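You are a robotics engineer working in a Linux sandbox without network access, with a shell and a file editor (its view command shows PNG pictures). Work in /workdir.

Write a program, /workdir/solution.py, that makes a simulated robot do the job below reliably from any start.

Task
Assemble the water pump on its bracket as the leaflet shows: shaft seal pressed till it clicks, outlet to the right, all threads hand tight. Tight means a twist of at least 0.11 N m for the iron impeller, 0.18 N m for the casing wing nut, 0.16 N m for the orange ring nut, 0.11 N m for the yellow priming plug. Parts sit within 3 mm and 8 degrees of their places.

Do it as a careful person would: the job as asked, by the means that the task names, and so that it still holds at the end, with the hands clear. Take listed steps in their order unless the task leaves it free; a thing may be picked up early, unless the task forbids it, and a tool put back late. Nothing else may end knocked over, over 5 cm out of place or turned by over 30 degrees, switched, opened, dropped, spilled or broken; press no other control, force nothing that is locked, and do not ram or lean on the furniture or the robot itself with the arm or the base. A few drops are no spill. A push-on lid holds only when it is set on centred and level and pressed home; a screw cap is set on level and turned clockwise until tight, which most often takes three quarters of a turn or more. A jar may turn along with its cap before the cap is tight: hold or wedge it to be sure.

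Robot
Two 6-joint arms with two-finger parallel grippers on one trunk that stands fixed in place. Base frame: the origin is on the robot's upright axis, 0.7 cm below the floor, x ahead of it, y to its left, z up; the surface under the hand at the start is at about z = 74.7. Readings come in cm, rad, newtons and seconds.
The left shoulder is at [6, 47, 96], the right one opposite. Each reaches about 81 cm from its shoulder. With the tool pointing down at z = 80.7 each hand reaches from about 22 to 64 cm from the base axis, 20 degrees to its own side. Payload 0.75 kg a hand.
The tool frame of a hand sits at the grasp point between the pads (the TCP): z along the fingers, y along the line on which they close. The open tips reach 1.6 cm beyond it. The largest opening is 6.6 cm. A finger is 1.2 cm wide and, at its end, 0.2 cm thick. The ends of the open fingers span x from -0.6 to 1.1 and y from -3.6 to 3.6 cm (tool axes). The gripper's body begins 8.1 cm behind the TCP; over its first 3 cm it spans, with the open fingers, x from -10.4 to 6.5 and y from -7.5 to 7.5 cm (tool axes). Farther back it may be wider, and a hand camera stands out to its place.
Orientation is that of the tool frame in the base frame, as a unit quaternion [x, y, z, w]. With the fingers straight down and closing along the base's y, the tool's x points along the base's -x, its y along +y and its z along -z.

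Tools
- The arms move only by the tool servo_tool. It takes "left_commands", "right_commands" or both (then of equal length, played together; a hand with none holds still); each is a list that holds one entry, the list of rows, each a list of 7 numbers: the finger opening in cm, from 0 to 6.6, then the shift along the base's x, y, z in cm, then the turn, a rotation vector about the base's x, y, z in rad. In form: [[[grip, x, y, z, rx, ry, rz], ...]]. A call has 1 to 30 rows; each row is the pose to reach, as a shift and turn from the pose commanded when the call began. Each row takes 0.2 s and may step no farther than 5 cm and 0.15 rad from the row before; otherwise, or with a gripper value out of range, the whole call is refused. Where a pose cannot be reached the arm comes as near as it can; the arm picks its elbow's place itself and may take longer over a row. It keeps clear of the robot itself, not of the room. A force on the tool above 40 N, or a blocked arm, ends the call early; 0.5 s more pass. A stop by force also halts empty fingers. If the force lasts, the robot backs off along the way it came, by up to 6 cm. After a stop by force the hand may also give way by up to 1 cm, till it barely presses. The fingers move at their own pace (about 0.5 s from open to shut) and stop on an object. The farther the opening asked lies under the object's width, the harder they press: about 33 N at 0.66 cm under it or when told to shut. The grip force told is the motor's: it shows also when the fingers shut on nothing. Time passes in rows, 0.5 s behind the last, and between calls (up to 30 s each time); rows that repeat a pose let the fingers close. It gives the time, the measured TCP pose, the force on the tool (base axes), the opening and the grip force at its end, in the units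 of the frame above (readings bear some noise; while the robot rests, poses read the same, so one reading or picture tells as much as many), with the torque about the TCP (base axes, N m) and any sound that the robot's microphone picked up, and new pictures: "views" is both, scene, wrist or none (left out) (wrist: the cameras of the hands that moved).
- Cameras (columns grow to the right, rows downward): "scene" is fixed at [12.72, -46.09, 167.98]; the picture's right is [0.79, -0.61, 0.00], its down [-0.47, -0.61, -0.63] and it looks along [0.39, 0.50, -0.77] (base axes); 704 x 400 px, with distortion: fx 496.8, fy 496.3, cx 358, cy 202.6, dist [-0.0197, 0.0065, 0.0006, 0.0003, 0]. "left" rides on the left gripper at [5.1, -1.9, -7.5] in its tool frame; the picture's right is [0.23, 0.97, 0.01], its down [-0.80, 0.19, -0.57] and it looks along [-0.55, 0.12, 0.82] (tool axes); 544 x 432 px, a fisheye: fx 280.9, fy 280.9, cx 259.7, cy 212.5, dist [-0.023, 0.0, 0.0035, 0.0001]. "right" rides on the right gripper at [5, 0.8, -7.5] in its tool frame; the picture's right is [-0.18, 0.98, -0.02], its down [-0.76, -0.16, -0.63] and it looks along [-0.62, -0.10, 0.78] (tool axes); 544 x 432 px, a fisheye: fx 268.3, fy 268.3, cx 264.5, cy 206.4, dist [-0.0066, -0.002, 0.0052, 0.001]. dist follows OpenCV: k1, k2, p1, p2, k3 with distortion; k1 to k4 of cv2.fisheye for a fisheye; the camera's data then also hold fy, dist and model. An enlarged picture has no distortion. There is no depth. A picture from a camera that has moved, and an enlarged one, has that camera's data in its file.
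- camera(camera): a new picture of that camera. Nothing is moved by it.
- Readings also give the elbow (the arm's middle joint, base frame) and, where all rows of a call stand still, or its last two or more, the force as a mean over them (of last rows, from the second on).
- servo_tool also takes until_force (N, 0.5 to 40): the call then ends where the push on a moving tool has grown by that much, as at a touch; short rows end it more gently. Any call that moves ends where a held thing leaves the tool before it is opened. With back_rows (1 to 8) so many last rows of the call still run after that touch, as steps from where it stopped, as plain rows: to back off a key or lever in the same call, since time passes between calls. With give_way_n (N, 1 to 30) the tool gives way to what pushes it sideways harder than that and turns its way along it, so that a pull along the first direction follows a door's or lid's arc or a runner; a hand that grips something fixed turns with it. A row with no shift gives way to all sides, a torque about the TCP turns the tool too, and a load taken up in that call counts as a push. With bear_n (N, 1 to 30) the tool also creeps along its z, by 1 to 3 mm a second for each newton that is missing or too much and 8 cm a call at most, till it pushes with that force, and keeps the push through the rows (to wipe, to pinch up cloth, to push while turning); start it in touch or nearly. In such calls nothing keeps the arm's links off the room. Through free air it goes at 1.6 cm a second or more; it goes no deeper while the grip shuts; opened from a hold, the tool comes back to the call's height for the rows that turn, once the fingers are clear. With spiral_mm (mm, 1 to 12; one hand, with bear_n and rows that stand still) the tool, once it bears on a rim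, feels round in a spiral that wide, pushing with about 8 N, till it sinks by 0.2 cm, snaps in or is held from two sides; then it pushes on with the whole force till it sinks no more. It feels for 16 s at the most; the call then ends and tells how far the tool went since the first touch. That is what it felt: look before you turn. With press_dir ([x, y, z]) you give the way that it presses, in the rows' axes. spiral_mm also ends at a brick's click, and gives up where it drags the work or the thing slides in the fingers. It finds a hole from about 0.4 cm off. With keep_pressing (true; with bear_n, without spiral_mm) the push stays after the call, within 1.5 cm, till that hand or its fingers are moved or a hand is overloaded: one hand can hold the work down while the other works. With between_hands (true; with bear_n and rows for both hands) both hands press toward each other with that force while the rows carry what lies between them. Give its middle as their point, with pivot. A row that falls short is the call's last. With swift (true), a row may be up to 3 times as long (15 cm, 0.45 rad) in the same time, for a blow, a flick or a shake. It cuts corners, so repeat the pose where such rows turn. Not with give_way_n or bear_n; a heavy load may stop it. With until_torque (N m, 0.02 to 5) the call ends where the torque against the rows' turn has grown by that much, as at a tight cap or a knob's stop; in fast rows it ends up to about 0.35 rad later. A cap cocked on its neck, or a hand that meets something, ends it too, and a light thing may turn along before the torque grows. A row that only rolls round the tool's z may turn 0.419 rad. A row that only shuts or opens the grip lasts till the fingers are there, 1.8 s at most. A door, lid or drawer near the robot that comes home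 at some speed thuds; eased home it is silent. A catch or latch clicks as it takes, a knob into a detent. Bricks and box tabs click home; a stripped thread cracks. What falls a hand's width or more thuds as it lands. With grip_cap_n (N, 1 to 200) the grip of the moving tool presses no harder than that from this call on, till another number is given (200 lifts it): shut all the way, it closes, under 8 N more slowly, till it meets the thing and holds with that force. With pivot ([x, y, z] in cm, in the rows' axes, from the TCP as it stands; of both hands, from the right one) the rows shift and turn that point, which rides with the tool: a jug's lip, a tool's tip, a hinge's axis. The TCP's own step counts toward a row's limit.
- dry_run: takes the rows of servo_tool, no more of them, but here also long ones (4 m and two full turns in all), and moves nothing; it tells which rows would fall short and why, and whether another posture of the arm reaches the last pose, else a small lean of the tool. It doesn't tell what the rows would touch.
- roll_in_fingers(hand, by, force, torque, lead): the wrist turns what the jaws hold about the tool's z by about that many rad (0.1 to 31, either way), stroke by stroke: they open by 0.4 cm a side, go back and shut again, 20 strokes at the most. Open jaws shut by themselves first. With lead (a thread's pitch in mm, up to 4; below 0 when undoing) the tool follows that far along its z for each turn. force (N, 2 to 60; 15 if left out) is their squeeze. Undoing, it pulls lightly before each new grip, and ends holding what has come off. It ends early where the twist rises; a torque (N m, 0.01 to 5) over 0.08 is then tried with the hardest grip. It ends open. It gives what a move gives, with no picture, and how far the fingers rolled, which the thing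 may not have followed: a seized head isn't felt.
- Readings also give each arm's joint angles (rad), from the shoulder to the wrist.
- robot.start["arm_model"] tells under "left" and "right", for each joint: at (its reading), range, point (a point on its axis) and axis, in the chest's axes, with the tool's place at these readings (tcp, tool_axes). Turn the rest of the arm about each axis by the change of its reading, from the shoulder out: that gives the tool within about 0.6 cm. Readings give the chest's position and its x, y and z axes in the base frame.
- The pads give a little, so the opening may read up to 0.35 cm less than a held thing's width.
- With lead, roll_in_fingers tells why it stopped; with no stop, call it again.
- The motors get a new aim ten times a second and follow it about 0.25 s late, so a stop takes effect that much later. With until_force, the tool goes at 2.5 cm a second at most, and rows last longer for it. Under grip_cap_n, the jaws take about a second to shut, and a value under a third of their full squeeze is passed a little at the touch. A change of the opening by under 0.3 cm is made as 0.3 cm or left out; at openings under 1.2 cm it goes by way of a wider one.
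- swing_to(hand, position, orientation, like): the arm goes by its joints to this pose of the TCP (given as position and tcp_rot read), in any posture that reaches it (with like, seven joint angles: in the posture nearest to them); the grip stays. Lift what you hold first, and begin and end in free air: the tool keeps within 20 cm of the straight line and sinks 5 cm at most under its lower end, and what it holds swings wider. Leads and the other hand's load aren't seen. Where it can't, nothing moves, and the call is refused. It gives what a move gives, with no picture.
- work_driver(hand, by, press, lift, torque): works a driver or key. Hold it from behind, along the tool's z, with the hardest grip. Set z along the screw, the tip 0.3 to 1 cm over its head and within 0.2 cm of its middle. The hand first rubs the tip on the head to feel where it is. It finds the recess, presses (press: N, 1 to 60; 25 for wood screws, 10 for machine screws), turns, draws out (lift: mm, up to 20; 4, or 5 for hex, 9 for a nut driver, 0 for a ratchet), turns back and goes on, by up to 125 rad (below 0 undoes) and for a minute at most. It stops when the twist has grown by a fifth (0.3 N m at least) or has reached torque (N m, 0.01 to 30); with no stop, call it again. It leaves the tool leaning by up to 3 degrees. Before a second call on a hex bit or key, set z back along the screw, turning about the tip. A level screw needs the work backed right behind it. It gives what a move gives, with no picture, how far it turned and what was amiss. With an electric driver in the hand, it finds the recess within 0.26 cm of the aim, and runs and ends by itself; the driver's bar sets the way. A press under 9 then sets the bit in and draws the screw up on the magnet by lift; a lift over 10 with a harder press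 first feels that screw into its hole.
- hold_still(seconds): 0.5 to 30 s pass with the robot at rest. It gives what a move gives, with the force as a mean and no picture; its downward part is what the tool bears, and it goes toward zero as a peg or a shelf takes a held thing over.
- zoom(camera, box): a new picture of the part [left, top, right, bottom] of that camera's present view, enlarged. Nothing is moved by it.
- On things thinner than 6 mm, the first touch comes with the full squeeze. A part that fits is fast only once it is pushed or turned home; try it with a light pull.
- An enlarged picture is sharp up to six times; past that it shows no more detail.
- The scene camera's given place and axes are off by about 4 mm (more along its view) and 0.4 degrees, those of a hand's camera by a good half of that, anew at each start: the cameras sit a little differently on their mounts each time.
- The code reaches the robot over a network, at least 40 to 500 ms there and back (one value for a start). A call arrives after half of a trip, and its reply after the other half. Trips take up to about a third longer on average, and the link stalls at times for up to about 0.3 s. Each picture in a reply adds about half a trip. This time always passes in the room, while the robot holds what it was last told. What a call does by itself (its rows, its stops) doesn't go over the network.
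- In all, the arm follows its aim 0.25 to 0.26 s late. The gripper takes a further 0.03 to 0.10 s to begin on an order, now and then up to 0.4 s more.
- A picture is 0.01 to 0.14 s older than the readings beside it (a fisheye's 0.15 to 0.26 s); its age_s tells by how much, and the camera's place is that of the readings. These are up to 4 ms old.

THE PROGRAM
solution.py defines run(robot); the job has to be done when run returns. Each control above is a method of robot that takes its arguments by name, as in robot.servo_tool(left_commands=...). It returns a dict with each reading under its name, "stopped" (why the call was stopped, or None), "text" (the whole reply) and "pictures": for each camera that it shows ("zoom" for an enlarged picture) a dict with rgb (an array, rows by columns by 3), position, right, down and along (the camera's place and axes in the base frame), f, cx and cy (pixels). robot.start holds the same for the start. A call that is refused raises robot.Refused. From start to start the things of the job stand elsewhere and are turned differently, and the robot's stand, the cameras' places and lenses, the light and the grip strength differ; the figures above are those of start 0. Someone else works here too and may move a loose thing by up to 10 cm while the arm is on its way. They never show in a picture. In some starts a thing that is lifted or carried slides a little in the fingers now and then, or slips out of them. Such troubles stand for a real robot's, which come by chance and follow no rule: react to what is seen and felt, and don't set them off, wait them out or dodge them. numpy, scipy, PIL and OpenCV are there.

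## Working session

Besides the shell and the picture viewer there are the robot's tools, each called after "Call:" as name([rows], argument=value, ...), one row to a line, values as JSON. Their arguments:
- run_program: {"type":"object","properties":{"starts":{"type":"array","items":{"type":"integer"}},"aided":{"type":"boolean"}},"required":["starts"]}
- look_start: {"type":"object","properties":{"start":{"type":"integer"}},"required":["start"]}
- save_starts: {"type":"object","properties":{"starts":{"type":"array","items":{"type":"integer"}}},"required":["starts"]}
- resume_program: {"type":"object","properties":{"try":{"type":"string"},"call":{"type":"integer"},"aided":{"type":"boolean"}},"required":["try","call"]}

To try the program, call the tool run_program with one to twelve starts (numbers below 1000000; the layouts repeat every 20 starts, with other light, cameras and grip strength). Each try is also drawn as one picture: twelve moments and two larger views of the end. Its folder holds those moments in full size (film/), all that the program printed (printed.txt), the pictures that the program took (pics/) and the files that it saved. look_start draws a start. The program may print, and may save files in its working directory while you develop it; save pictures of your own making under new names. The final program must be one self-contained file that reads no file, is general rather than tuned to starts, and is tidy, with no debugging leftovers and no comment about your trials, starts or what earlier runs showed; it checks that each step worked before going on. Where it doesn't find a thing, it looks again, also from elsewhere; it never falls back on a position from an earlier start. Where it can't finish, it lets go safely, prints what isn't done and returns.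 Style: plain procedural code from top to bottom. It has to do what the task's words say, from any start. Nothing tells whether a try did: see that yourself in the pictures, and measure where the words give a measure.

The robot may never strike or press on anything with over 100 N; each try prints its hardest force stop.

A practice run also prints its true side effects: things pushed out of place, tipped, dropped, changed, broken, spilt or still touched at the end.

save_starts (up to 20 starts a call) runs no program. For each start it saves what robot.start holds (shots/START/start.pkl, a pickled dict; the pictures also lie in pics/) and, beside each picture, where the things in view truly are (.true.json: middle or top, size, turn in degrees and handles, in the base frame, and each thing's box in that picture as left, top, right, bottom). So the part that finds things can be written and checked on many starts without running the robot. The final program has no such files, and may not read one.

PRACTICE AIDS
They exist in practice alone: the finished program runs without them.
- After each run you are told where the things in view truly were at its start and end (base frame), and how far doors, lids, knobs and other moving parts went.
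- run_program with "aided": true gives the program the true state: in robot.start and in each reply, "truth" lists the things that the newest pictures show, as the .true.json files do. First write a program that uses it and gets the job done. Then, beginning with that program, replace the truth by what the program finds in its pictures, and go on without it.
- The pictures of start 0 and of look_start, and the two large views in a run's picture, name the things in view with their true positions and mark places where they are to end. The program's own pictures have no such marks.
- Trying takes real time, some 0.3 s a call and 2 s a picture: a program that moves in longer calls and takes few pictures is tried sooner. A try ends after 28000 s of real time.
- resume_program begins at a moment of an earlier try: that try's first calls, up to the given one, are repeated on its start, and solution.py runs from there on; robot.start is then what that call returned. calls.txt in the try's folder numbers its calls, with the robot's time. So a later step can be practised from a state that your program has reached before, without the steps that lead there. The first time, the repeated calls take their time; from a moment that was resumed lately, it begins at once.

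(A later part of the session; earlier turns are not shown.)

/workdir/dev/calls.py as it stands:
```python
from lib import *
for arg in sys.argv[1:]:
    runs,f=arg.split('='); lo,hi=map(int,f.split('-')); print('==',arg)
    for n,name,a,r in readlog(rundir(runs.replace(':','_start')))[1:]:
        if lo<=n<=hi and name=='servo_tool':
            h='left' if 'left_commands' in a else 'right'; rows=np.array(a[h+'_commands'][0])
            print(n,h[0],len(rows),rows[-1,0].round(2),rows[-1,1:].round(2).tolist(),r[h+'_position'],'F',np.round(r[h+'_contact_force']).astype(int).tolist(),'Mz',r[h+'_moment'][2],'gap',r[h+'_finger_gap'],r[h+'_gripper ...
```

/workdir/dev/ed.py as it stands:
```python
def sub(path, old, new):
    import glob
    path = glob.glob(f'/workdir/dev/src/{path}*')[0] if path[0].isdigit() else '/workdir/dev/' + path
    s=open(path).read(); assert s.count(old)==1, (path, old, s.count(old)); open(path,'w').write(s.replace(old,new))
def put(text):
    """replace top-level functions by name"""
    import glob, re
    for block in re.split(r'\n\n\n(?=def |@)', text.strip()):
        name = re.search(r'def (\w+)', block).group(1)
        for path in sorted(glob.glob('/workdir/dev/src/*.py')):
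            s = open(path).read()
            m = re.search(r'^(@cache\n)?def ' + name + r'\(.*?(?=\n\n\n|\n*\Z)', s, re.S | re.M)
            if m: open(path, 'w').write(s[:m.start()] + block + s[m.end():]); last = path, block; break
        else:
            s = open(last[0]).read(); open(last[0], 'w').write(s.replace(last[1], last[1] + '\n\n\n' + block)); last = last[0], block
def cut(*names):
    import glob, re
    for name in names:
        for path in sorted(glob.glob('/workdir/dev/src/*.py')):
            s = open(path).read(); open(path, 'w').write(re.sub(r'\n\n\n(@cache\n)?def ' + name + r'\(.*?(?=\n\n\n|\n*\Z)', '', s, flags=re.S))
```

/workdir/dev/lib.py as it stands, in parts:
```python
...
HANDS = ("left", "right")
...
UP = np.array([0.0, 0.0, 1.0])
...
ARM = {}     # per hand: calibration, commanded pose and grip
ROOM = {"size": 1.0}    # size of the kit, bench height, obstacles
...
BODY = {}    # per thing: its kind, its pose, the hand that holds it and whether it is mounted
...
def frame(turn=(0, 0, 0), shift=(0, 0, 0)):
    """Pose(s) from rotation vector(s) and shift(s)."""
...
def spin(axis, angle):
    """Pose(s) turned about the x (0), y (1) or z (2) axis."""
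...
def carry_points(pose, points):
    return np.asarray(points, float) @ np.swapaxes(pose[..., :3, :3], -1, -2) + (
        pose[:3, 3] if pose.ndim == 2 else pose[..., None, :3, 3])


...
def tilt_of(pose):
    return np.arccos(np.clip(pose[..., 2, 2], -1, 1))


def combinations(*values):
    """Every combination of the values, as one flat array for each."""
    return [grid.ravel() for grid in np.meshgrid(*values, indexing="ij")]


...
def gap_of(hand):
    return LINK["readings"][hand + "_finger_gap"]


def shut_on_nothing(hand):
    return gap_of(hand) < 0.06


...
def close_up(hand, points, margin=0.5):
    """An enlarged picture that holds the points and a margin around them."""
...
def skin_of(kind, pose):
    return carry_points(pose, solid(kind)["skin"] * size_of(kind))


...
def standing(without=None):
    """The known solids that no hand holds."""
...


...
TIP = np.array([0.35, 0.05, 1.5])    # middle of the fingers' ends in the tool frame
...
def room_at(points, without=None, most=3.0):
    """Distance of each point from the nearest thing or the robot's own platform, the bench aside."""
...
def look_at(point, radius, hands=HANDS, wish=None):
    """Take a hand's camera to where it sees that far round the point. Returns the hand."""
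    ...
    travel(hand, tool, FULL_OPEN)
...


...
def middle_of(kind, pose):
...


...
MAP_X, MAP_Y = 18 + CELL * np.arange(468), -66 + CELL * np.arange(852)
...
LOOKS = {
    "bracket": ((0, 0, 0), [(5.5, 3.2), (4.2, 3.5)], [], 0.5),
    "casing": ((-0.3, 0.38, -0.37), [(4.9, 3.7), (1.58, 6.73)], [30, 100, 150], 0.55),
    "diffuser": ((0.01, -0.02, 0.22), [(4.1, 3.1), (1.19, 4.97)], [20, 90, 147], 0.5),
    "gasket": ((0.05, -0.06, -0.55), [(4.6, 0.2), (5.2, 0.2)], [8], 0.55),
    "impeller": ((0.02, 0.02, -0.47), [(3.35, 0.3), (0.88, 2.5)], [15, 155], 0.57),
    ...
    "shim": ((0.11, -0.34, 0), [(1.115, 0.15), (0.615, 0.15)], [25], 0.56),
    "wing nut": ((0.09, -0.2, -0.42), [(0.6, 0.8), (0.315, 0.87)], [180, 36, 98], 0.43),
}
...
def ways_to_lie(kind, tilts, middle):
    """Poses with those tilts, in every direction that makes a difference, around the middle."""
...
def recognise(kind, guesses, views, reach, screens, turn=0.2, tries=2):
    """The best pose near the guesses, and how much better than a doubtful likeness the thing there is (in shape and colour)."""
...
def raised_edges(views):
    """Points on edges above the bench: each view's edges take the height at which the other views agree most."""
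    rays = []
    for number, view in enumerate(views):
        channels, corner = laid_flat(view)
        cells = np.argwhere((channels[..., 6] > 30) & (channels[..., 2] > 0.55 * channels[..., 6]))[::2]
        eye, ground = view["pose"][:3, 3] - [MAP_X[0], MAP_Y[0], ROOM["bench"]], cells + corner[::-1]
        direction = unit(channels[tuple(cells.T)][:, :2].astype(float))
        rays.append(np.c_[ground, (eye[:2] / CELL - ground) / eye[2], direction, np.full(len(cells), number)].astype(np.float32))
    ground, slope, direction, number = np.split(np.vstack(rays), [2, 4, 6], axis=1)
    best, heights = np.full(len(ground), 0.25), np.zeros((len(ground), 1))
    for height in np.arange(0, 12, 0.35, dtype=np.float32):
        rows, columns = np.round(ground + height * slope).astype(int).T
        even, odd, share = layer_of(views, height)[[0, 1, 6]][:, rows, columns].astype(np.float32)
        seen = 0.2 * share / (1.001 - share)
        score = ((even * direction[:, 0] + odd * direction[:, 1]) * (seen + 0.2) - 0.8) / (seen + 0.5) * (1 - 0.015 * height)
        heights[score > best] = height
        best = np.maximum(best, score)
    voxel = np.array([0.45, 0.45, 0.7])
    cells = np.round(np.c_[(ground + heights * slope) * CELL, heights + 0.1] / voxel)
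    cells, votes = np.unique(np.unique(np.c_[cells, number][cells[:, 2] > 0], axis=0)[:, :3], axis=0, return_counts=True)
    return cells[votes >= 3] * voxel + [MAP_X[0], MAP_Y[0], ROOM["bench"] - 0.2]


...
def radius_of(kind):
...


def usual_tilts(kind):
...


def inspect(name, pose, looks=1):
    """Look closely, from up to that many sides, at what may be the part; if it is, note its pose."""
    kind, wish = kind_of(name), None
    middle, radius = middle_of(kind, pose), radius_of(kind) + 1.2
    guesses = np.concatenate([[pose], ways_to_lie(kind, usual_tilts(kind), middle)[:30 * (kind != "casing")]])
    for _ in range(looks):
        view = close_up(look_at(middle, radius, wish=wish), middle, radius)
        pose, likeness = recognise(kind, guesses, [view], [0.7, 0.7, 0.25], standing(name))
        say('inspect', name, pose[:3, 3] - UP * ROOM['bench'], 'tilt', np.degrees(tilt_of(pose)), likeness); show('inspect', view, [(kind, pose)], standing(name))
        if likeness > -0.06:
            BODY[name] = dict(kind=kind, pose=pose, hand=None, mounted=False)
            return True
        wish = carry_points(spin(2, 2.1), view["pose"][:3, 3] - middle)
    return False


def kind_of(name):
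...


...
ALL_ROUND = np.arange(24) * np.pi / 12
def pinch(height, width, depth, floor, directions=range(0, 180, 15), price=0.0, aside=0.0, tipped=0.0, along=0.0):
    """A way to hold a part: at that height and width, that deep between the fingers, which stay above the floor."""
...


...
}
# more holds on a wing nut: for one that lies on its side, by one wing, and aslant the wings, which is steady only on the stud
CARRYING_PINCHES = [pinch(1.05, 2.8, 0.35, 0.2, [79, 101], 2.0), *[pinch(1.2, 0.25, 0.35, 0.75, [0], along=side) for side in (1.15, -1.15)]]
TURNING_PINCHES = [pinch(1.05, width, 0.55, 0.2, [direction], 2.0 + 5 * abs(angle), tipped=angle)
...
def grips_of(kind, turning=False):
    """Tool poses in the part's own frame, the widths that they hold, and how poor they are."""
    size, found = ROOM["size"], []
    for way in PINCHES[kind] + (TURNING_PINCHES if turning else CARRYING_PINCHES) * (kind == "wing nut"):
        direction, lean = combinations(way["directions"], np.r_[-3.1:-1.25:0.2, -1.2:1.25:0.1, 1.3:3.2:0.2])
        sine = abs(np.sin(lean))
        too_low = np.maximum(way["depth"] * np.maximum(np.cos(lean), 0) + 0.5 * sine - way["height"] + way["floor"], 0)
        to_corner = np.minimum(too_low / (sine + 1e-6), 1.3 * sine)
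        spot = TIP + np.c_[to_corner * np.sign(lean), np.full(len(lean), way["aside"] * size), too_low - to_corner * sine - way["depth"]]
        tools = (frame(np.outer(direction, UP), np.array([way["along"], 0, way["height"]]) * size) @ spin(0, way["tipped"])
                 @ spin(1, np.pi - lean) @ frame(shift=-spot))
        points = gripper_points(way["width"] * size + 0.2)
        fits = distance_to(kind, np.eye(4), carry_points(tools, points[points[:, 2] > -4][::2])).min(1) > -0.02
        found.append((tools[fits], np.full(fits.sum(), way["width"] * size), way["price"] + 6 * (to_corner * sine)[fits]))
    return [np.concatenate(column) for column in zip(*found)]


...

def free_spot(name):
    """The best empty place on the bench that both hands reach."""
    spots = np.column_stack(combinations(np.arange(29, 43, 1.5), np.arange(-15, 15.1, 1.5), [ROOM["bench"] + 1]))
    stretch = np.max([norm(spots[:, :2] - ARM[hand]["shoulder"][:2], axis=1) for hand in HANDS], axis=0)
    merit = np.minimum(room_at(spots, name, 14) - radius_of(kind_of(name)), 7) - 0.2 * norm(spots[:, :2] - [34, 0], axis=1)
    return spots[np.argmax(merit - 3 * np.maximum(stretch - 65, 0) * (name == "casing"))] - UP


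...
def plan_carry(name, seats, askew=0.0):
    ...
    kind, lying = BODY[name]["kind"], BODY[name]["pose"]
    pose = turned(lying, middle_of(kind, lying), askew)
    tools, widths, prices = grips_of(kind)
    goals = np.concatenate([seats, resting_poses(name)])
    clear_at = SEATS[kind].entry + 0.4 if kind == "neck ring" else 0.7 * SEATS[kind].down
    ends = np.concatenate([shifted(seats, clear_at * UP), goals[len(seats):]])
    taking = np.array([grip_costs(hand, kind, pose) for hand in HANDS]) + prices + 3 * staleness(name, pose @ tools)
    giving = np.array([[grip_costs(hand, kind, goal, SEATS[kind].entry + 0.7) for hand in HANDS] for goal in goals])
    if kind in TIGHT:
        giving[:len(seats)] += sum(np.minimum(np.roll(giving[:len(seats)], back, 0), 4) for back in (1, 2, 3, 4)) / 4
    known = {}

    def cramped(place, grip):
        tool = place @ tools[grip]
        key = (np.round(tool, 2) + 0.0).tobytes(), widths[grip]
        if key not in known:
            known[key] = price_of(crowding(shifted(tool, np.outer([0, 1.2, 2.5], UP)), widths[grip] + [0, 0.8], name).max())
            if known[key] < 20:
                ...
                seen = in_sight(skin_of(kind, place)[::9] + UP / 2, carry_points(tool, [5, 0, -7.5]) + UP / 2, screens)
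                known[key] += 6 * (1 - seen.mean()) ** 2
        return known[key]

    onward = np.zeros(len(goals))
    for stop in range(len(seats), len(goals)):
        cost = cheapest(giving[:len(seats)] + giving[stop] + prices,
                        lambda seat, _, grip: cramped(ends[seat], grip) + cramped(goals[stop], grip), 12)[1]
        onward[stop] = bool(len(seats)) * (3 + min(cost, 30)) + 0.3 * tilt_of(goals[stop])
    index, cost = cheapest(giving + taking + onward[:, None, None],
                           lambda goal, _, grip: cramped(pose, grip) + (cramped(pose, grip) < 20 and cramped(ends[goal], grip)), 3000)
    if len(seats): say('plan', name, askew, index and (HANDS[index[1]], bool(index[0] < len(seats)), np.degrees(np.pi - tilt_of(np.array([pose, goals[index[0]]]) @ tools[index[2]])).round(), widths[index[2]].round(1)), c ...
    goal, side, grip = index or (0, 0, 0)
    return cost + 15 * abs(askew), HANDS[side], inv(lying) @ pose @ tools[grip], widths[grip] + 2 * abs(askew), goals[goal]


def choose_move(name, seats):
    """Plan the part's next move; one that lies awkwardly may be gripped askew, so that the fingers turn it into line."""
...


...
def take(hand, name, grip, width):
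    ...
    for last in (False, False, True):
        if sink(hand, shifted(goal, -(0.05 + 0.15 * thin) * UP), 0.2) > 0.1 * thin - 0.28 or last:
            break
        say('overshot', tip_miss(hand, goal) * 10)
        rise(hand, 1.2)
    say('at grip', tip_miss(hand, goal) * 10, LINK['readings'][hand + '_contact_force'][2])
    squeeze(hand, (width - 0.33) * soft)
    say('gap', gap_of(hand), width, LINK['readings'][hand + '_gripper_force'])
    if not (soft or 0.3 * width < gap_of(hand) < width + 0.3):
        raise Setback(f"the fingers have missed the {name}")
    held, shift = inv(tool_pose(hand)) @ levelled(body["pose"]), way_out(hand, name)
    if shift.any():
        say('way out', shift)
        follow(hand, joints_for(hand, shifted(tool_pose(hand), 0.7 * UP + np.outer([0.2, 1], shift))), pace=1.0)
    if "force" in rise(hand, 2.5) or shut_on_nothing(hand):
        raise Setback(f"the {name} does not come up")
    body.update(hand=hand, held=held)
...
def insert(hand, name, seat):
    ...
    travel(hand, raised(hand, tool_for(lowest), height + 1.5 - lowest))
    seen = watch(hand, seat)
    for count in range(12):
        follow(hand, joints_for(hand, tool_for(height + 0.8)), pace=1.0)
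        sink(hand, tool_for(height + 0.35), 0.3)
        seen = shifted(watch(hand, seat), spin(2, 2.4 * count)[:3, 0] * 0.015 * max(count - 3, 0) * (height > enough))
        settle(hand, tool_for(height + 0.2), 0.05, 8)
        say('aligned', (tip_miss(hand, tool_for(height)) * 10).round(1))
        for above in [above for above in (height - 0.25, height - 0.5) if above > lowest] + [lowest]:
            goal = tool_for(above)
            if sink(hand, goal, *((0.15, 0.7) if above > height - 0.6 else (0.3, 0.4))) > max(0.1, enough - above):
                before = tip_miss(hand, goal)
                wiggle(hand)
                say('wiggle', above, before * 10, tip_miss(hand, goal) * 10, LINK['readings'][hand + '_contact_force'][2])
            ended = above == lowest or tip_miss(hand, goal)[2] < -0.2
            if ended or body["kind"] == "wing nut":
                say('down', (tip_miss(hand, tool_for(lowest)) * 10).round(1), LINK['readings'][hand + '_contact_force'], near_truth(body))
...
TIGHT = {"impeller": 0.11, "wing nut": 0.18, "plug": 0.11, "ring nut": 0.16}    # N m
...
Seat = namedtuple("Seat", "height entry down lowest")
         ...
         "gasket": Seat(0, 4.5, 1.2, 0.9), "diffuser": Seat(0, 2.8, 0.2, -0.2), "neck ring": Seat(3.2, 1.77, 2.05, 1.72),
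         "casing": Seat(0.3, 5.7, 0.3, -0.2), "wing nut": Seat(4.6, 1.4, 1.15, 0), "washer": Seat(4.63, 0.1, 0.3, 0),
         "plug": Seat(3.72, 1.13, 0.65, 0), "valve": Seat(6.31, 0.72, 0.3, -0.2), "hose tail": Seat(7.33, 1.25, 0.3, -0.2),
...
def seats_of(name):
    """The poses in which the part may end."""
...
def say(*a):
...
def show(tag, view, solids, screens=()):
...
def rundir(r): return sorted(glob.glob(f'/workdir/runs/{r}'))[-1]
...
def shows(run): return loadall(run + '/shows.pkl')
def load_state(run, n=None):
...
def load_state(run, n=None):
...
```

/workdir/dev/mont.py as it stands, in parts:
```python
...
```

View /workdir/dev/m.png

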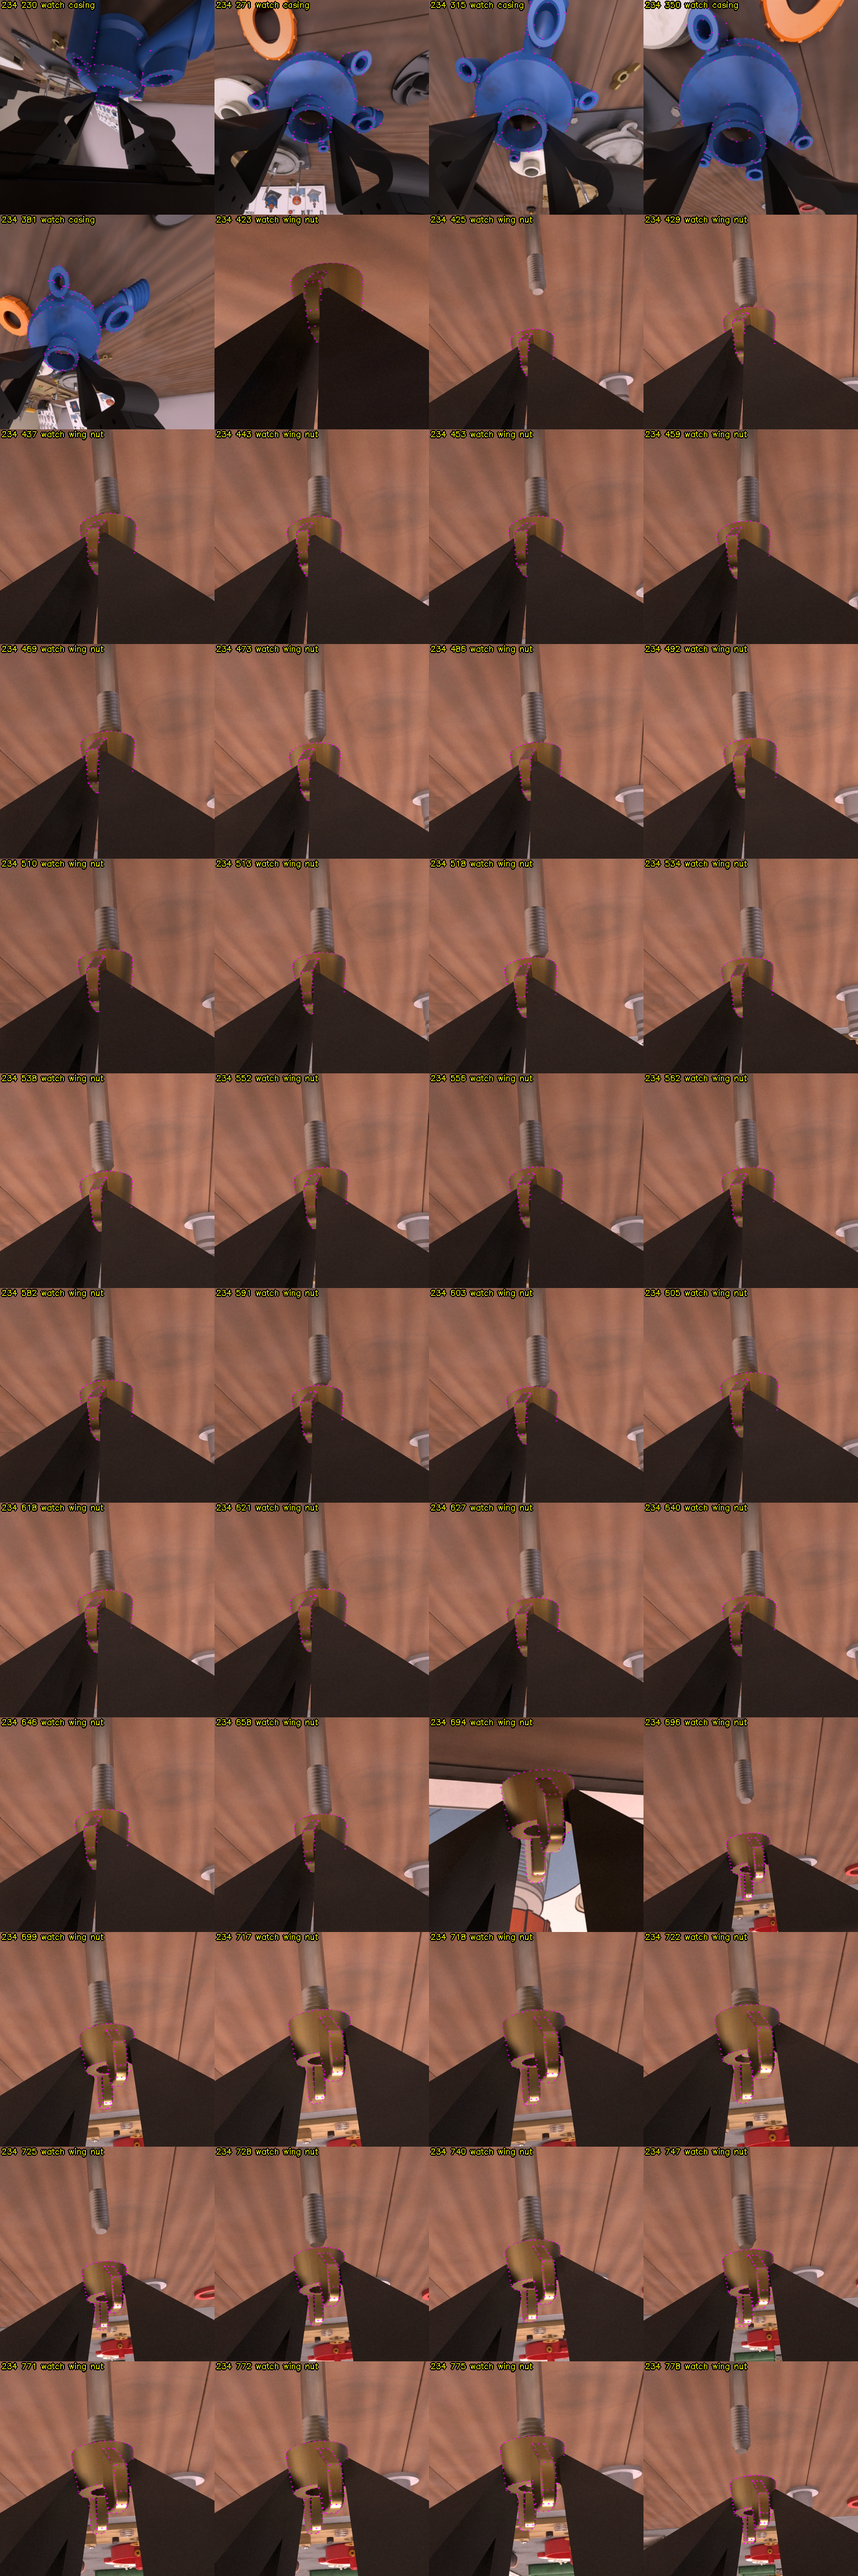

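```bash
cd /workdir/dev && cat > t.py <<'EOF'
from lib import *
for run in sorted(glob.glob('/workdir/runs/027_*')):
    out=[]
    for tag,v,solids,scr,size in (shows(run) if os.path.exists(run+'/shows.pkl') else []):
        if tag=='watch' and solids[0][0]=='wing nut':
            tool,gap=v['grippers'][v['camera']]
            if .1<gap<.3:
                x=round(float((inv(tool)@solids[0][1]@[0,0,1,1])[0]-TIP[0]))
                if not out or out[-1][1]!=x or v['n']-last>40: out.append((v['n'],x))
                last=v['n']
    print(run[-3:],out)
EOF
python3 t.py; ./lg 027:223 'regrip|REGRIP|twist|TORQ' 1000-1045 150; python3 calls.py 027:223=1018-1028; ./lg 027:234 'regrip|REGRIP|twist|TORQ' 1165-1200 150
```

```text
223 [(270, 1), (428, -1)]
226 [(287, 1), (504, -1), (525, 0), (1067, -1)]
228 []
231 [(287, 1), (525, -1)]
232 [(285, 1), (620, -1)]
234 [(423, -1), (469, 0), (603, -1), (605, 0)]
235 [(277, 1), (523, -1), (1161, -1)]
236 [(305, 1), (733, -1)]
238 [(325, 1)]
239 [(687, -1), (1005, 1)]
== 027_start223
1006 regrip [-.78 .33 .34] [.03 -.79 .62] 1.08 1.16
1007 twist right 178 lean 0 err [-.5 .7 .5 .3 -.6 .7] Fz -5.20 Mz .06 gap 1.08 1.08
1009 TORQUE -.02 -.00 height .62 tilt 0 yaw -120 ([51.7, -13.5, 83.5], -120.0, 0)
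1012 regrip [.46 1.16 .02] [.77 .36 -.08] 1.08 1.16
1013 twist right 178 lean 0 err [-.8 .8 .3 .7 .4 1.4] Fz -7.50 Mz .06 gap 1.08 1.06
1015 TORQUE .00 -.00 height .51 tilt 0 yaw 63 ([51.7, -13.5, 83.5], 62.0, 0)
1018 regrip [1.09 -.4 -.32] [.67 .05 .4 ] 1.08 1.16
1019 twist right 178 lean 0 err [-1.2 1.5 .5 .7 -.1 7.2] Fz -11.90 Mz .05 gap 1.08 .18
1021 TORQUE -.06 -.00 height .60 tilt 0 yaw -115 ([51.7, -13.5, 83.4], -126.0, 0)
1028 regrip [.59 1.05 -.33] [.48 0 -5.06] .18 1.16
1028 REGRIP failed .18 1.16 [.48 0 -5.06]
1030 TORQUE -.06 0 height .52 tilt 1 yaw -116 ([51.7, -13.5, 83.4], -127.0, 0)
1033 regrip [-.78 .64 -1.25] [.48 -.16 -.97] .99 1.16
1034 twist right 178 lean 0 err [-.6 .3 .7 .8 .2 2.5] Fz -2.70 Mz .09 gap .99 .97
1036 TORQUE .03 -.00 height .53 tilt 1 yaw 61 ([51.7, -13.5, 83.4], 61.0, 0)
1040 regrip [-.98 -.21 -1.15] [-.14 -.92 -1.27] 1.01 1.16
1041 twist right 178 lean 0 err [-.8 .6 .5 .1 -.9 2.6] Fz -4.70 Mz .02 gap 1.01 .99
1043 TORQUE -.04 -.00 height .48 tilt 0 yaw -115 ([51.7, -13.5, 83.3], -115.0, 0)
== 027:223=1018-1028
1018 r 2 0.0 [0.0, 0.0, 0.0, 0.0, 0.0, 0.0] [52.01, -13.31, 84.58] F [4, 4, 0] Mz 0.0 gap 1.08 33.0
1019 r 28 0.0 [-0.34, -0.35, 0.87, 0.1, -0.06, -3.1] [51.64, -13.81, 85.2] F [-10, -9, -12] Mz 0.05 gap 0.18 32.6
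1020 r 2 3.75 [0.0, 0.0, 0.0, 0.0, 0.0, 0.0] [51.69, -13.77, 85.32] F [3, 2, -5] Mz 0.02 gap 3.77 0.0
1022 r 27 3.75 [0.47, 0.48, 1.0, 0.14, -0.03, -3.14] [52.13, -13.14, 86.43] F [1, 2, -5] Mz 0.03 gap 3.77 0.1
1023 r 1 3.75 [-0.04, -0.19, -0.41, -0.01, 0.0, -0.0] [52.06, -13.21, 86.13] F [22, 16, -2] Mz -0.04 gap 3.77 0.0
1024 r 1 3.75 [0.02, -0.12, -0.4, -0.0, 0.0, -0.0] [52.03, -13.27, 85.75] F [20, 16, -3] Mz -0.01 gap 3.77 0.1
1025 r 1 3.75 [0.04, -0.06, -0.4, 0.0, -0.0, -0.0] [52.1, -13.31, 85.73] F [9, 8, -1] Mz 0.0 gap 3.77 0.1
1026 r 1 3.75 [-0.05, 0.0, -0.4, 0.0, 0.0, 0.0] [52.17, -13.26, 85.46] F [16, 12, -1] Mz 0.01 gap 3.77 0.1
1027 r 1 3.75 [-0.13, -0.05, -0.4, -0.0, 0.0, 0.0] [51.98, -13.42, 84.74] F [19, 14, -2] Mz 0.02 gap 3.77 0.0
1028 r 2 0.0 [0.0, 0.0, 0.0, 0.0, 0.0, 0.0] [51.99, -13.32, 85.21] F [-6, -4, 0] Mz 0.0 gap 0.18 33.0
== 027_start234
1170 regrip [.95 0 1.56] [.53 .52 1.68] 2.75 2.88
1171 twist right 100 lean 34 err [.2 -.2 .1 1.4 0 -1.6] Fz 3.60 Mz .19 gap 2.75 1.18
1173 TORQUE -.10 -.00 height .60 tilt 0 yaw -163 ([51.9, -.9, 84.2], -163.0, 0)
1186 regrip [-1.5 1.95 -5.41] [-1.63 .02 -4.38] 1.01 1.23
1187 twist left 85 lean 34 err [-.7 -.2 52. -2. -1.7 9.6] Fz -1.00 Mz -.01 gap 1.01 .00
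1189 TORQUE -.05 -.00 height .60 tilt 0 yaw 161 ([51.9, -.9, 84.2], 161.0, 0)
1195 regrip [-.46 .92 .25] [.62 .25 .23] 2.70 2.88
1196 twist right 90 lean 29 err [-.6 -.2 0 -.9 .7 1.3] Fz 1.10 Mz .19 gap 2.70 1.06
1198 TORQUE .00 -.00 height .55 tilt 0 yaw 24 ([51.9, -.9, 84.1], 24.0, 0)
```

```bash
cd /workdir/dev && cat > p1.py <<'EOF'
from ed import *
sub('35', '''np.round(ground + height * slope).astype(int).T''', '''np.round(ground + height * slope).clip(0, [len(MAP_X) - 1, len(MAP_Y) - 1]).astype(int).T''')
sub('35', '[180, 36, 98], 0.43', '[180, 36, 98, 118], 0.43')
sub('40', '''CARRYING_PINCHES = [pinch(1.05, 2.8, 0.35, 0.2, [79, 101], 2.0), *[pinch(1.2, 0.25, 0.35, 0.75, [0], along=side) for side in (1.15, -1.15)]]''',
'''CARRYING_PINCHES = [pinch(1.2, 0.25, 0.35, 0.75, [0], along=1.15), pinch(1.2, 0.25, 0.35, 0.75, [0], 1.5, along=-1.15),
                    pinch(1.0, 2.8, 0.35, 0.2, [77, 103], 2.0), pinch(0.98, 2.85, 0.2, 0.2, [82, 90, 98], 2.5),
                    *[pinch(0.74, 1.5, 0.4, -1, [0], 4.0, tipped=side * 1.42) for side in (1, -1)]]''')
sub('40', '''# more holds on a wing nut: for one that lies on its side, by one wing, and aslant''', '''# more holds on a wing nut: by one wing, for one that lies on its side, and aslant''')
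sub('40', '''        tools = (frame(np.outer(direction, UP), np.array([way["along"], 0, way["height"]]) * size) @ spin(0, way["tipped"])''',
'''        tools = (spin(2, direction) @ frame(shift=np.array([way["along"], 0, way["height"]]) * size) @ spin(0, way["tipped"])''')
sub('40', 'def free_spot(name):', 'def free_spots(name):')
put('''
def free_spots(name):
    """The best empty places on the bench that both hands reach."""
    spots = np.column_stack(combinations(np.arange(29, 43, 1.5), np.arange(-15, 15.1, 1.5), [ROOM["bench"] + 1]))
    stretch = np.max([norm(spots[:, :2] - ARM[hand]["shoulder"][:2], axis=1) for hand in HANDS], axis=0)
    merit = np.minimum(room_at(spots, name, 14) - radius_of(kind_of(name)), 7) - 0.2 * norm(spots[:, :2] - [34, 0], axis=1)
    return spots[np.argsort(3 * np.maximum(stretch - 65, 0) * (name == "casing") - merit)[:40]] - UP


def resting_poses(name):
    """Poses in which the part can be set down on an empty place, to be taken anew; from a small tilt it rights itself."""
    kind, pose = BODY[name]["kind"], BODY[name]["pose"]
    tilt = tilt_of(pose)
    tilts = [0, *[0.45, -0.45] * bool(tilt > 0.8)] * (kind != "plug") + [1.7, -1.7] * bool(tilt > 2.3)
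    lies = [frame(shift=-middle_of(kind, pose)) @ pose] * bool(tilt > 0.8) + list(spin(0, tilts))
    turns = np.concatenate([frame(np.outer(ALL_ROUND[::2], UP), -UP * skin_of(kind, lie)[:, 2].min()) @ lie
                            for lie in lies or [np.eye(4)]])
    poses = frame(shift=free_spots(name)) @ turns[:, None]
    room = np.array([room_at(skin_of(kind, places)[:, ::3], name, 0.8).min(1) for places in poses])
    return poses[np.arange(len(poses)), room.argmax(1)][room.max(1) > room.max() - 0.3]
''')
sub('40', '''    if kind in TIGHT:
        giving''', '''    if kind == "wing nut":    # held other than by one wing, it tips over in the fingers when it meets the stud
        giving[:len(seats)] += 4.5 * (widths > 0.4)
    elif kind in TIGHT:
        giving''')
sub('40', '''(3 + min(cost, 30)) + 0.3 * tilt_of(goals[stop])''', '''(3 + min(cost, 30)) + 0.3 * tilt_of(goals[stop]) ** 3''')
sub('45', '''    if not (soft or 0.3 * width < gap_of(hand) < width + 0.3):''', '''    if shut_on_nothing(hand) or gap_of(hand) > width + 0.3:''')
sub('60', 'Seat(4.6, 1.4, 1.15, 0)', 'Seat(4.6, 1.4, 1.15, 0.7)')
sub('45', '(height - 0.25, height - 0.5) if above > lowest]', '(height - 0.25, height - 0.5) if above > lowest + 0.25]')
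put('''
def inspect(name, pose, looks=1):
    """Look closely, from up to that many sides, at what may be the part; if it is, note its pose."""
    kind, wish, tilts = kind_of(name), None, usual_tilts(kind_of(name))
    middle, radius = middle_of(kind, pose), radius_of(kind) + 1.2
    for _ in range(looks):
        guesses = [pose, *ways_to_lie(kind, tilts, middle)[:120 * (kind != "casing")]]
        view = close_up(look_at(middle, radius, wish=wish), middle, radius)
        found, likeness = recognise(kind, guesses, [view], [0.7, 0.7, 0.25], standing(name))
        say('inspect', name, found[:3, 3] - UP * ROOM['bench'], 'tilt', np.degrees(tilt_of(found)), likeness); show('inspect', view, [(kind, found)], standing(name))
        if likeness > -0.06:
            BODY[name] = dict(kind=kind, pose=found, hand=None, mounted=False)
            return True
        wish, tilts = carry_points(spin(2, 2.1), view["pose"][:3, 3] - middle), sorted({*tilts, *LOOKS[kind][2]})
    return False
''')
EOF
python3 p1.py && ./b e10 && sed -n 1,200p src/25_fit.py | grep -n "def locate" -A32; cat > t.py <<'EOF'
from lib import *
import lib
for r,n,name in (('234',285,'casing'),('231',1141,'wing nut 2'),('238',880,'wing nut 1'),('232',982,'wing nut 2'),('239',869,'wing nut 2'),('223',1325,'wing nut 3'),('223',1225,'wing nut 2'),('235',1047,'wing nut 3'),('235',1090,'wing nut 3'),('239',574,'wing nut 3'),('239',622,'wing nut 1'),('234',395,'wing nut 1'),('236',286,'wing nut 1')):
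    load_state(rundir('027_start'+r),n); grips_of.cache_clear(); t=time.time()
    m=choose_move(name,seats_of(name)); P=BODY[name]['pose']
    print('  ',r,n,'cost',round(m[0],1),'tilt',np.degrees(tilt_of(P)).round(),'goal tilt',np.degrees(tilt_of(m[4])).round(),m[4][:2,3],'roll',np.degrees(np.arcsin((P@m[2])[2,1])).round(),'tip in nut',carry_points(m[2],TIP),round(time.time()-t))
t,w,p=grips_of('wing nut'); print({float(round(x,2)):int((w==x).sum()) for x in set(w)})
EOF
python3 t.py
```

```text
148:def locate(kind, guesses, views, reach, turn=0.05, screens=(), tries=2):
149-    """The best pose of a solid near any of the guessed ones, and the share of its edges that the views show there."""
150-    rough = [(*best_shift([(kind, guess)], views[-3:], reach, screens), guess) for guess in np.reshape(guesses, (-1, 4, 4))]
151-    results = []
152-    for shift, _, guess in sorted(rough, key=itemgetter(1))[-tries:]:
153-        move, support, _ = fit([(kind, shifted(guess, shift))], views, np.r_[np.ones(3) * turn, np.minimum(reach, 0.5)], screens)
154-        results.append((move @ shifted(guess, shift), support))
155-    return max(results, key=itemgetter(1))
plan casing 0.00 ('left', False, array([0., 0.]), np.float64(4.1)) 4.32 checks 84
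   234 285 cost 4.3 tilt 0.0 goal tilt 0.0 [29.  13.5] roll 0.0 tip in nut [0.   0.   5.05] 1
plan wing nut 2 0.00 ('right', False, array([48., 34.]), np.float64(2.9)) 28.91 checks 257
plan wing nut 2 0.25 ('right', False, array([48., 34.]), np.float64(2.9)) 28.78 checks 257
plan wing nut 2 -0.25 ('right', False, array([37., 46.]), np.float64(2.9)) 29.22 checks 257
plan wing nut 2 0.55 ('right', False, array([48., 34.]), np.float64(2.9)) 28.78 checks 257
plan wing nut 2 -0.55 ('right', False, array([37., 46.]), np.float64(2.9)) 30.67 checks 255
   231 1141 cost 28.9 tilt 180.0 goal tilt 97.0 [29. -9.] roll -0.0 tip in nut [ 0.   -0.15  1.13] 10
plan wing nut 1 0.00 ('right', False, array([48., 34.]), np.float64(2.8)) 19.06 checks 193
plan wing nut 1 0.25 ('right', False, array([48., 34.]), np.float64(2.8)) 19.18 checks 195
plan wing nut 1 -0.25 ('right', False, array([48., 34.]), np.float64(2.8)) 19.10 checks 193
plan wing nut 1 0.55 ('right', False, array([48., 35.]), np.float64(2.8)) 19.97 checks 200
plan wing nut 1 -0.55 ('right', False, array([48., 34.]), np.float64(2.8)) 19.10 checks 190
   238 880 cost 19.1 tilt 180.0 goal tilt 97.0 [ 30.5 -12. ] roll 0.0 tip in nut [0.   0.15 1.11] 7
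plan wing nut 2 0.00 ('right', True, array([50., 63.]), np.float64(2.8)) 10.98 checks 122
   232 982 cost 11.0 tilt 113.0 goal tilt 0.0 [54.12 -3.6 ] roll 2.0 tip in nut [-0.   -0.18  0.86] 1
plan wing nut 2 0.00 ('right', False, array([1., 1.]), np.float64(2.9)) 38.53 checks 85
plan wing nut 2 0.25 ('right', False, array([1., 1.]), np.float64(2.9)) 38.52 checks 83
plan wing nut 2 -0.25 ('right', False, array([1., 1.]), np.float64(2.9)) 38.53 checks 87
plan wing nut 2 0.55 ('right', False, array([1., 1.]), np.float64(2.9)) 38.51 checks 83
plan wing nut 2 -0.55 ('right', False, array([1., 1.]), np.float64(2.9)) 38.54 checks 89
   239 869 cost 38.5 tilt 121.0 goal tilt 121.0 [31.67 -3.55] roll 0.0 tip in nut [ 0.   -0.17  1.08] 5
plan wing nut 3 0.00 ('left', False, array([29., 44.]), np.float64(2.7)) 11.48 checks 153
   223 1325 cost 11.5 tilt 98.0 goal tilt 26.0 [32.  3.] roll 1.0 tip in nut [-0.07 -0.32  0.84] 1
plan wing nut 2 0.00 ('left', False, array([42., 33.]), np.float64(2.7)) 9.68 checks 139
   223 1225 cost 9.7 tilt 99.0 goal tilt 26.0 [32.   4.5] roll -2.0 tip in nut [ 0.07 -0.29  0.78] 1
plan wing nut 3 0.00 ('right', False, array([1., 1.]), np.float64(2.7)) 16.13 checks 209
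plan wing nut 3 0.25 ('right', False, array([1., 1.]), np.float64(2.7)) 16.12 checks 204
plan wing nut 3 -0.25 ('right', False, array([1., 1.]), np.float64(2.7)) 16.14 checks 211
plan wing nut 3 0.55 ('right', False, array([1., 1.]), np.float64(2.7)) 16.11 checks 189
plan wing nut 3 -0.55 ('right', False, array([1., 1.]), np.float64(2.7)) 16.17 checks 211
   235 1047 cost 16.1 tilt 99.0 goal tilt 99.0 [34.17 -7.75] roll 0.0 tip in nut [ 0.08 -0.34  1.01] 7
plan wing nut 3 0.00 ('right', True, array([47., 52.]), np.float64(2.7)) 8.93 checks 172
   235 1090 cost 8.9 tilt 99.0 goal tilt 0.0 [49.    2.34] roll 1.0 tip in nut [ 0.06 -0.27  0.75] 1
plan wing nut 3 0.00 ('right', True, array([42., 57.]), np.float64(2.8)) 9.10 checks 171
   239 574 cost 9.1 tilt 99.0 goal tilt 0.0 [ 44.18 -12.84] roll 2.0 tip in nut [ 0.07 -0.29  0.81] 2
plan wing nut 1 0.00 ('right', True, array([41., 40.]), np.float64(0.3)) 55.96 checks 411
plan wing nut 1 0.25 ('right', True, array([41., 40.]), np.float64(0.3)) 90.13 checks 421
plan wing nut 1 -0.25 ('right', True, array([41., 40.]), np.float64(0.3)) 23.77 checks 393
plan wing nut 1 0.55 ('right', True, array([41., 40.]), np.float64(0.3)) 132.33 checks 410
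plan wing nut 1 -0.55 ('right', True, array([41., 40.]), np.float64(0.3)) 20.53 checks 408
   239 622 cost 27.5 tilt 1.0 goal tilt 0.0 [50.19 -4.78] roll 1.0 tip in nut [ 0.74 -0.19  1.08] 8
plan wing nut 1 0.00 ('left', False, array([17., 17.]), np.float64(2.9)) 6.40 checks 71
   234 395 cost 6.4 tilt 1.0 goal tilt 0.0 [29. 15.] roll 0.0 tip in nut [ 0.   -0.16  0.55] 1
plan wing nut 1 0.00 ('right', True, array([17., 17.]), np.float64(0.2)) 2.38 checks 43
   236 286 cost 2.4 tilt 0.0 goal tilt 0.0 [53.24 -5.04] roll -0.0 tip in nut [-0.93  0.    0.88] 1
{0.25: 152, 1.19: 450, 2.82: 720, 2.77: 450, 1.23: 360, 1.48: 180}
```

```bash
cd /workdir/dev && cat > p1.py <<'EOF'
from ed import *
sub('40', '[0.45, -0.45]', '[0.55, -0.55]')
sub('40', 'bool(tilt > 2.3)', 'bool(tilt > (2.3 if kind == "plug" else 1.9))')
EOF
python3 p1.py && ./b e10 && cat > t_tq2.py <<'EOF'
import re,glob,sys
for run in sorted(glob.glob(f'/workdir/runs/{sys.argv[1]}_start*')):
    rows=[]; out=[]
    for l in open(run+'/out.txt'):
        if '] twist' in l: mz=float(l.split('Mz')[1].split()[0])
        if '] TORQUE' in l: w=l.split('TORQUE')[1].split(); rows.append((float(w[0]),float(w[3]),mz))
        if '] SEATED' in l and rows:
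            out.append(l.split('SEATED')[1].split('[')[0].strip().replace('wing nut ','w')[:4]+f' n{len(rows)} h{rows[-1][1]*10:.1f} '+'/'.join(str(round(r[0]*100)) for r in rows[-3:])); rows=[]
    print(run[-3:],' | '.join(out))
EOF
python3 t_tq2.py 026; head -c 900 ../runs/027_start223/calls.txt; ls ../runs/027_start223 | head -30; du -sh ../runs; df -h /workdir | tail -1
```

```text
200 impe n18 h0.5 5/10/39 | w1 n19 h1.0 -12/15/52 | w2 n39 h0.9 5/30/110 | w3 n19 h0.8 14/10/42 | plug n12 h-0.1 -1/7/40 | ring n10 h1.2 0/-6/39
201 impe n11 h0.6 -4/-3/40 | w1 n16 h0.5 -1/14/34 | w2 n25 h0.1 4/27/50 | w3 n16 h1.4 2/13/53 | plug n19 h-0.4 -22/-10/35 | ring n8 h0.7 -2/15/75
202 impe n16 h1.5 -8/11/25 | w1 n31 h0.6 26/-12/50 | w2 n25 h0.4 -9/-9/99 | w3 n19 h0.9 -2/20/52 | plug n11 h-1.0 -3/-5/53 | ring n9 h0.4 14/0/33
204 impe n15 h0.4 -1/15/31 | w2 n67 h-0.3 -11/-11/99 | w3 n14 h1.0 17/22/36 | plug n12 h-0.7 0/-3/64 | ring n12 h0.8 1/4/66
205 impe n10 h0.5 -3/16/20 | w2 n17 h-0.1 10/28/50 | w3 n14 h-0.0 1/9/67 | plug n10 h-0.8 0/1/29 | ring n7 h1.2 -4/1/55
207 impe n17 h0.3 2/1/47 | w1 n27 h0.7 -10/-10/48 | w2 n26 h0.6 5/13/41 | w3 n21 h1.0 -5/-1/43 | plug n11 h-1.3 1/-3/66 | ring n12 h0.7 9/-2/81
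209 impe n30 h0.1 7/5/30 | w2 n24 h0.8 7/27/21 | w3 n16 h1.0 10/22/51 | plug n11 h-0.9 -6/3/30 | ring n12 h1.0 -1/1/70
210 impe n19 h0.2 -3/0/35 | w1 n22 h0.3 3/-13/33 | w2 n42 h1.0 -9/-9/50 | w3 n15 h1.4 5/7/44 | plug n11 h-0.8 1/1/74 | ring n11 h0.8 2/0/86
213 impe n15 h0.2 -1/22/34 | w1 n36 h-0.2 29/-12/90 | w2 n26 h0.7 10/-11/46 | w3 n16 h1.1 -4/21/53 | plug n10 h-0.7 -5/7/56 | ring n11 h0.8 1/-2/96
217 impe n24 h0.2 4/5/36 | w1 n22 h-0.1 13/29/59 | w2 n29 h0.1 21/-9/98 | w3 n15 h0.7 -1/-2/45 | plug n14 h-0.8 19/19/65 | ring n11 h0.7 -1/1/77
1 1.9 s servo_tool
2 5.5 s servo_tool
3 6.9 s hold_still
4 7.3 s camera
5 10.5 s servo_tool
6 11.9 s hold_still
7 12.3 s camera
8 15.1 s servo_tool
9 16.5 s hold_still
10 16.9 s camera
11 20.9 s servo_tool
12 22.3 s hold_still
13 22.7 s camera
14 25.2 s servo_tool
15 26.6 s hold_still
16 27.0 s camera
17 31.0 s servo_tool
18 32.4 s hold_still
19 32.8 s camera
20 36.5 s servo_tool
21 37.9 s hold_still
22 38.2 s camera
23 41.4 s servo_tool
24 42.8 s hold_still
25 43.2 s camera
26 50.4 s servo_tool
27 51.5 s servo_tool
28 53.0 s hold_still
29 53.4 s camera
30 56.5 s servo_tool
31 58.0 s hold_still
32 58.4 s camera
33 62.5 s servo_tool
34 64.0 s hold_still
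35 64.4 s camera
36 67.8 s servo_tool
37 69.2 s hold_still
38 69.5 s camera
39 74.7 s servo_tool
40 76.1 s hold_still
41 76.5 s camera
42 80.5 s servo_tool
43 81.9 s hold_still
44 82.3 s camera
45 85.4 s servo_tool
46 86.8 s hold_still
47 calls.txt
film
film.png
log.pkl
out.txt
pics
printed.txt
shows.pkl
solution.py
state_1225.pkl
state_1261.pkl
state_1325.pkl
state_1380.pkl
state_1427.pkl
state_191.pkl
state_249.pkl
state_384.pkl
state_739.pkl
state_944.pkl
11G	../runs
/dev/vda        252G   12G   70G  15% /
```

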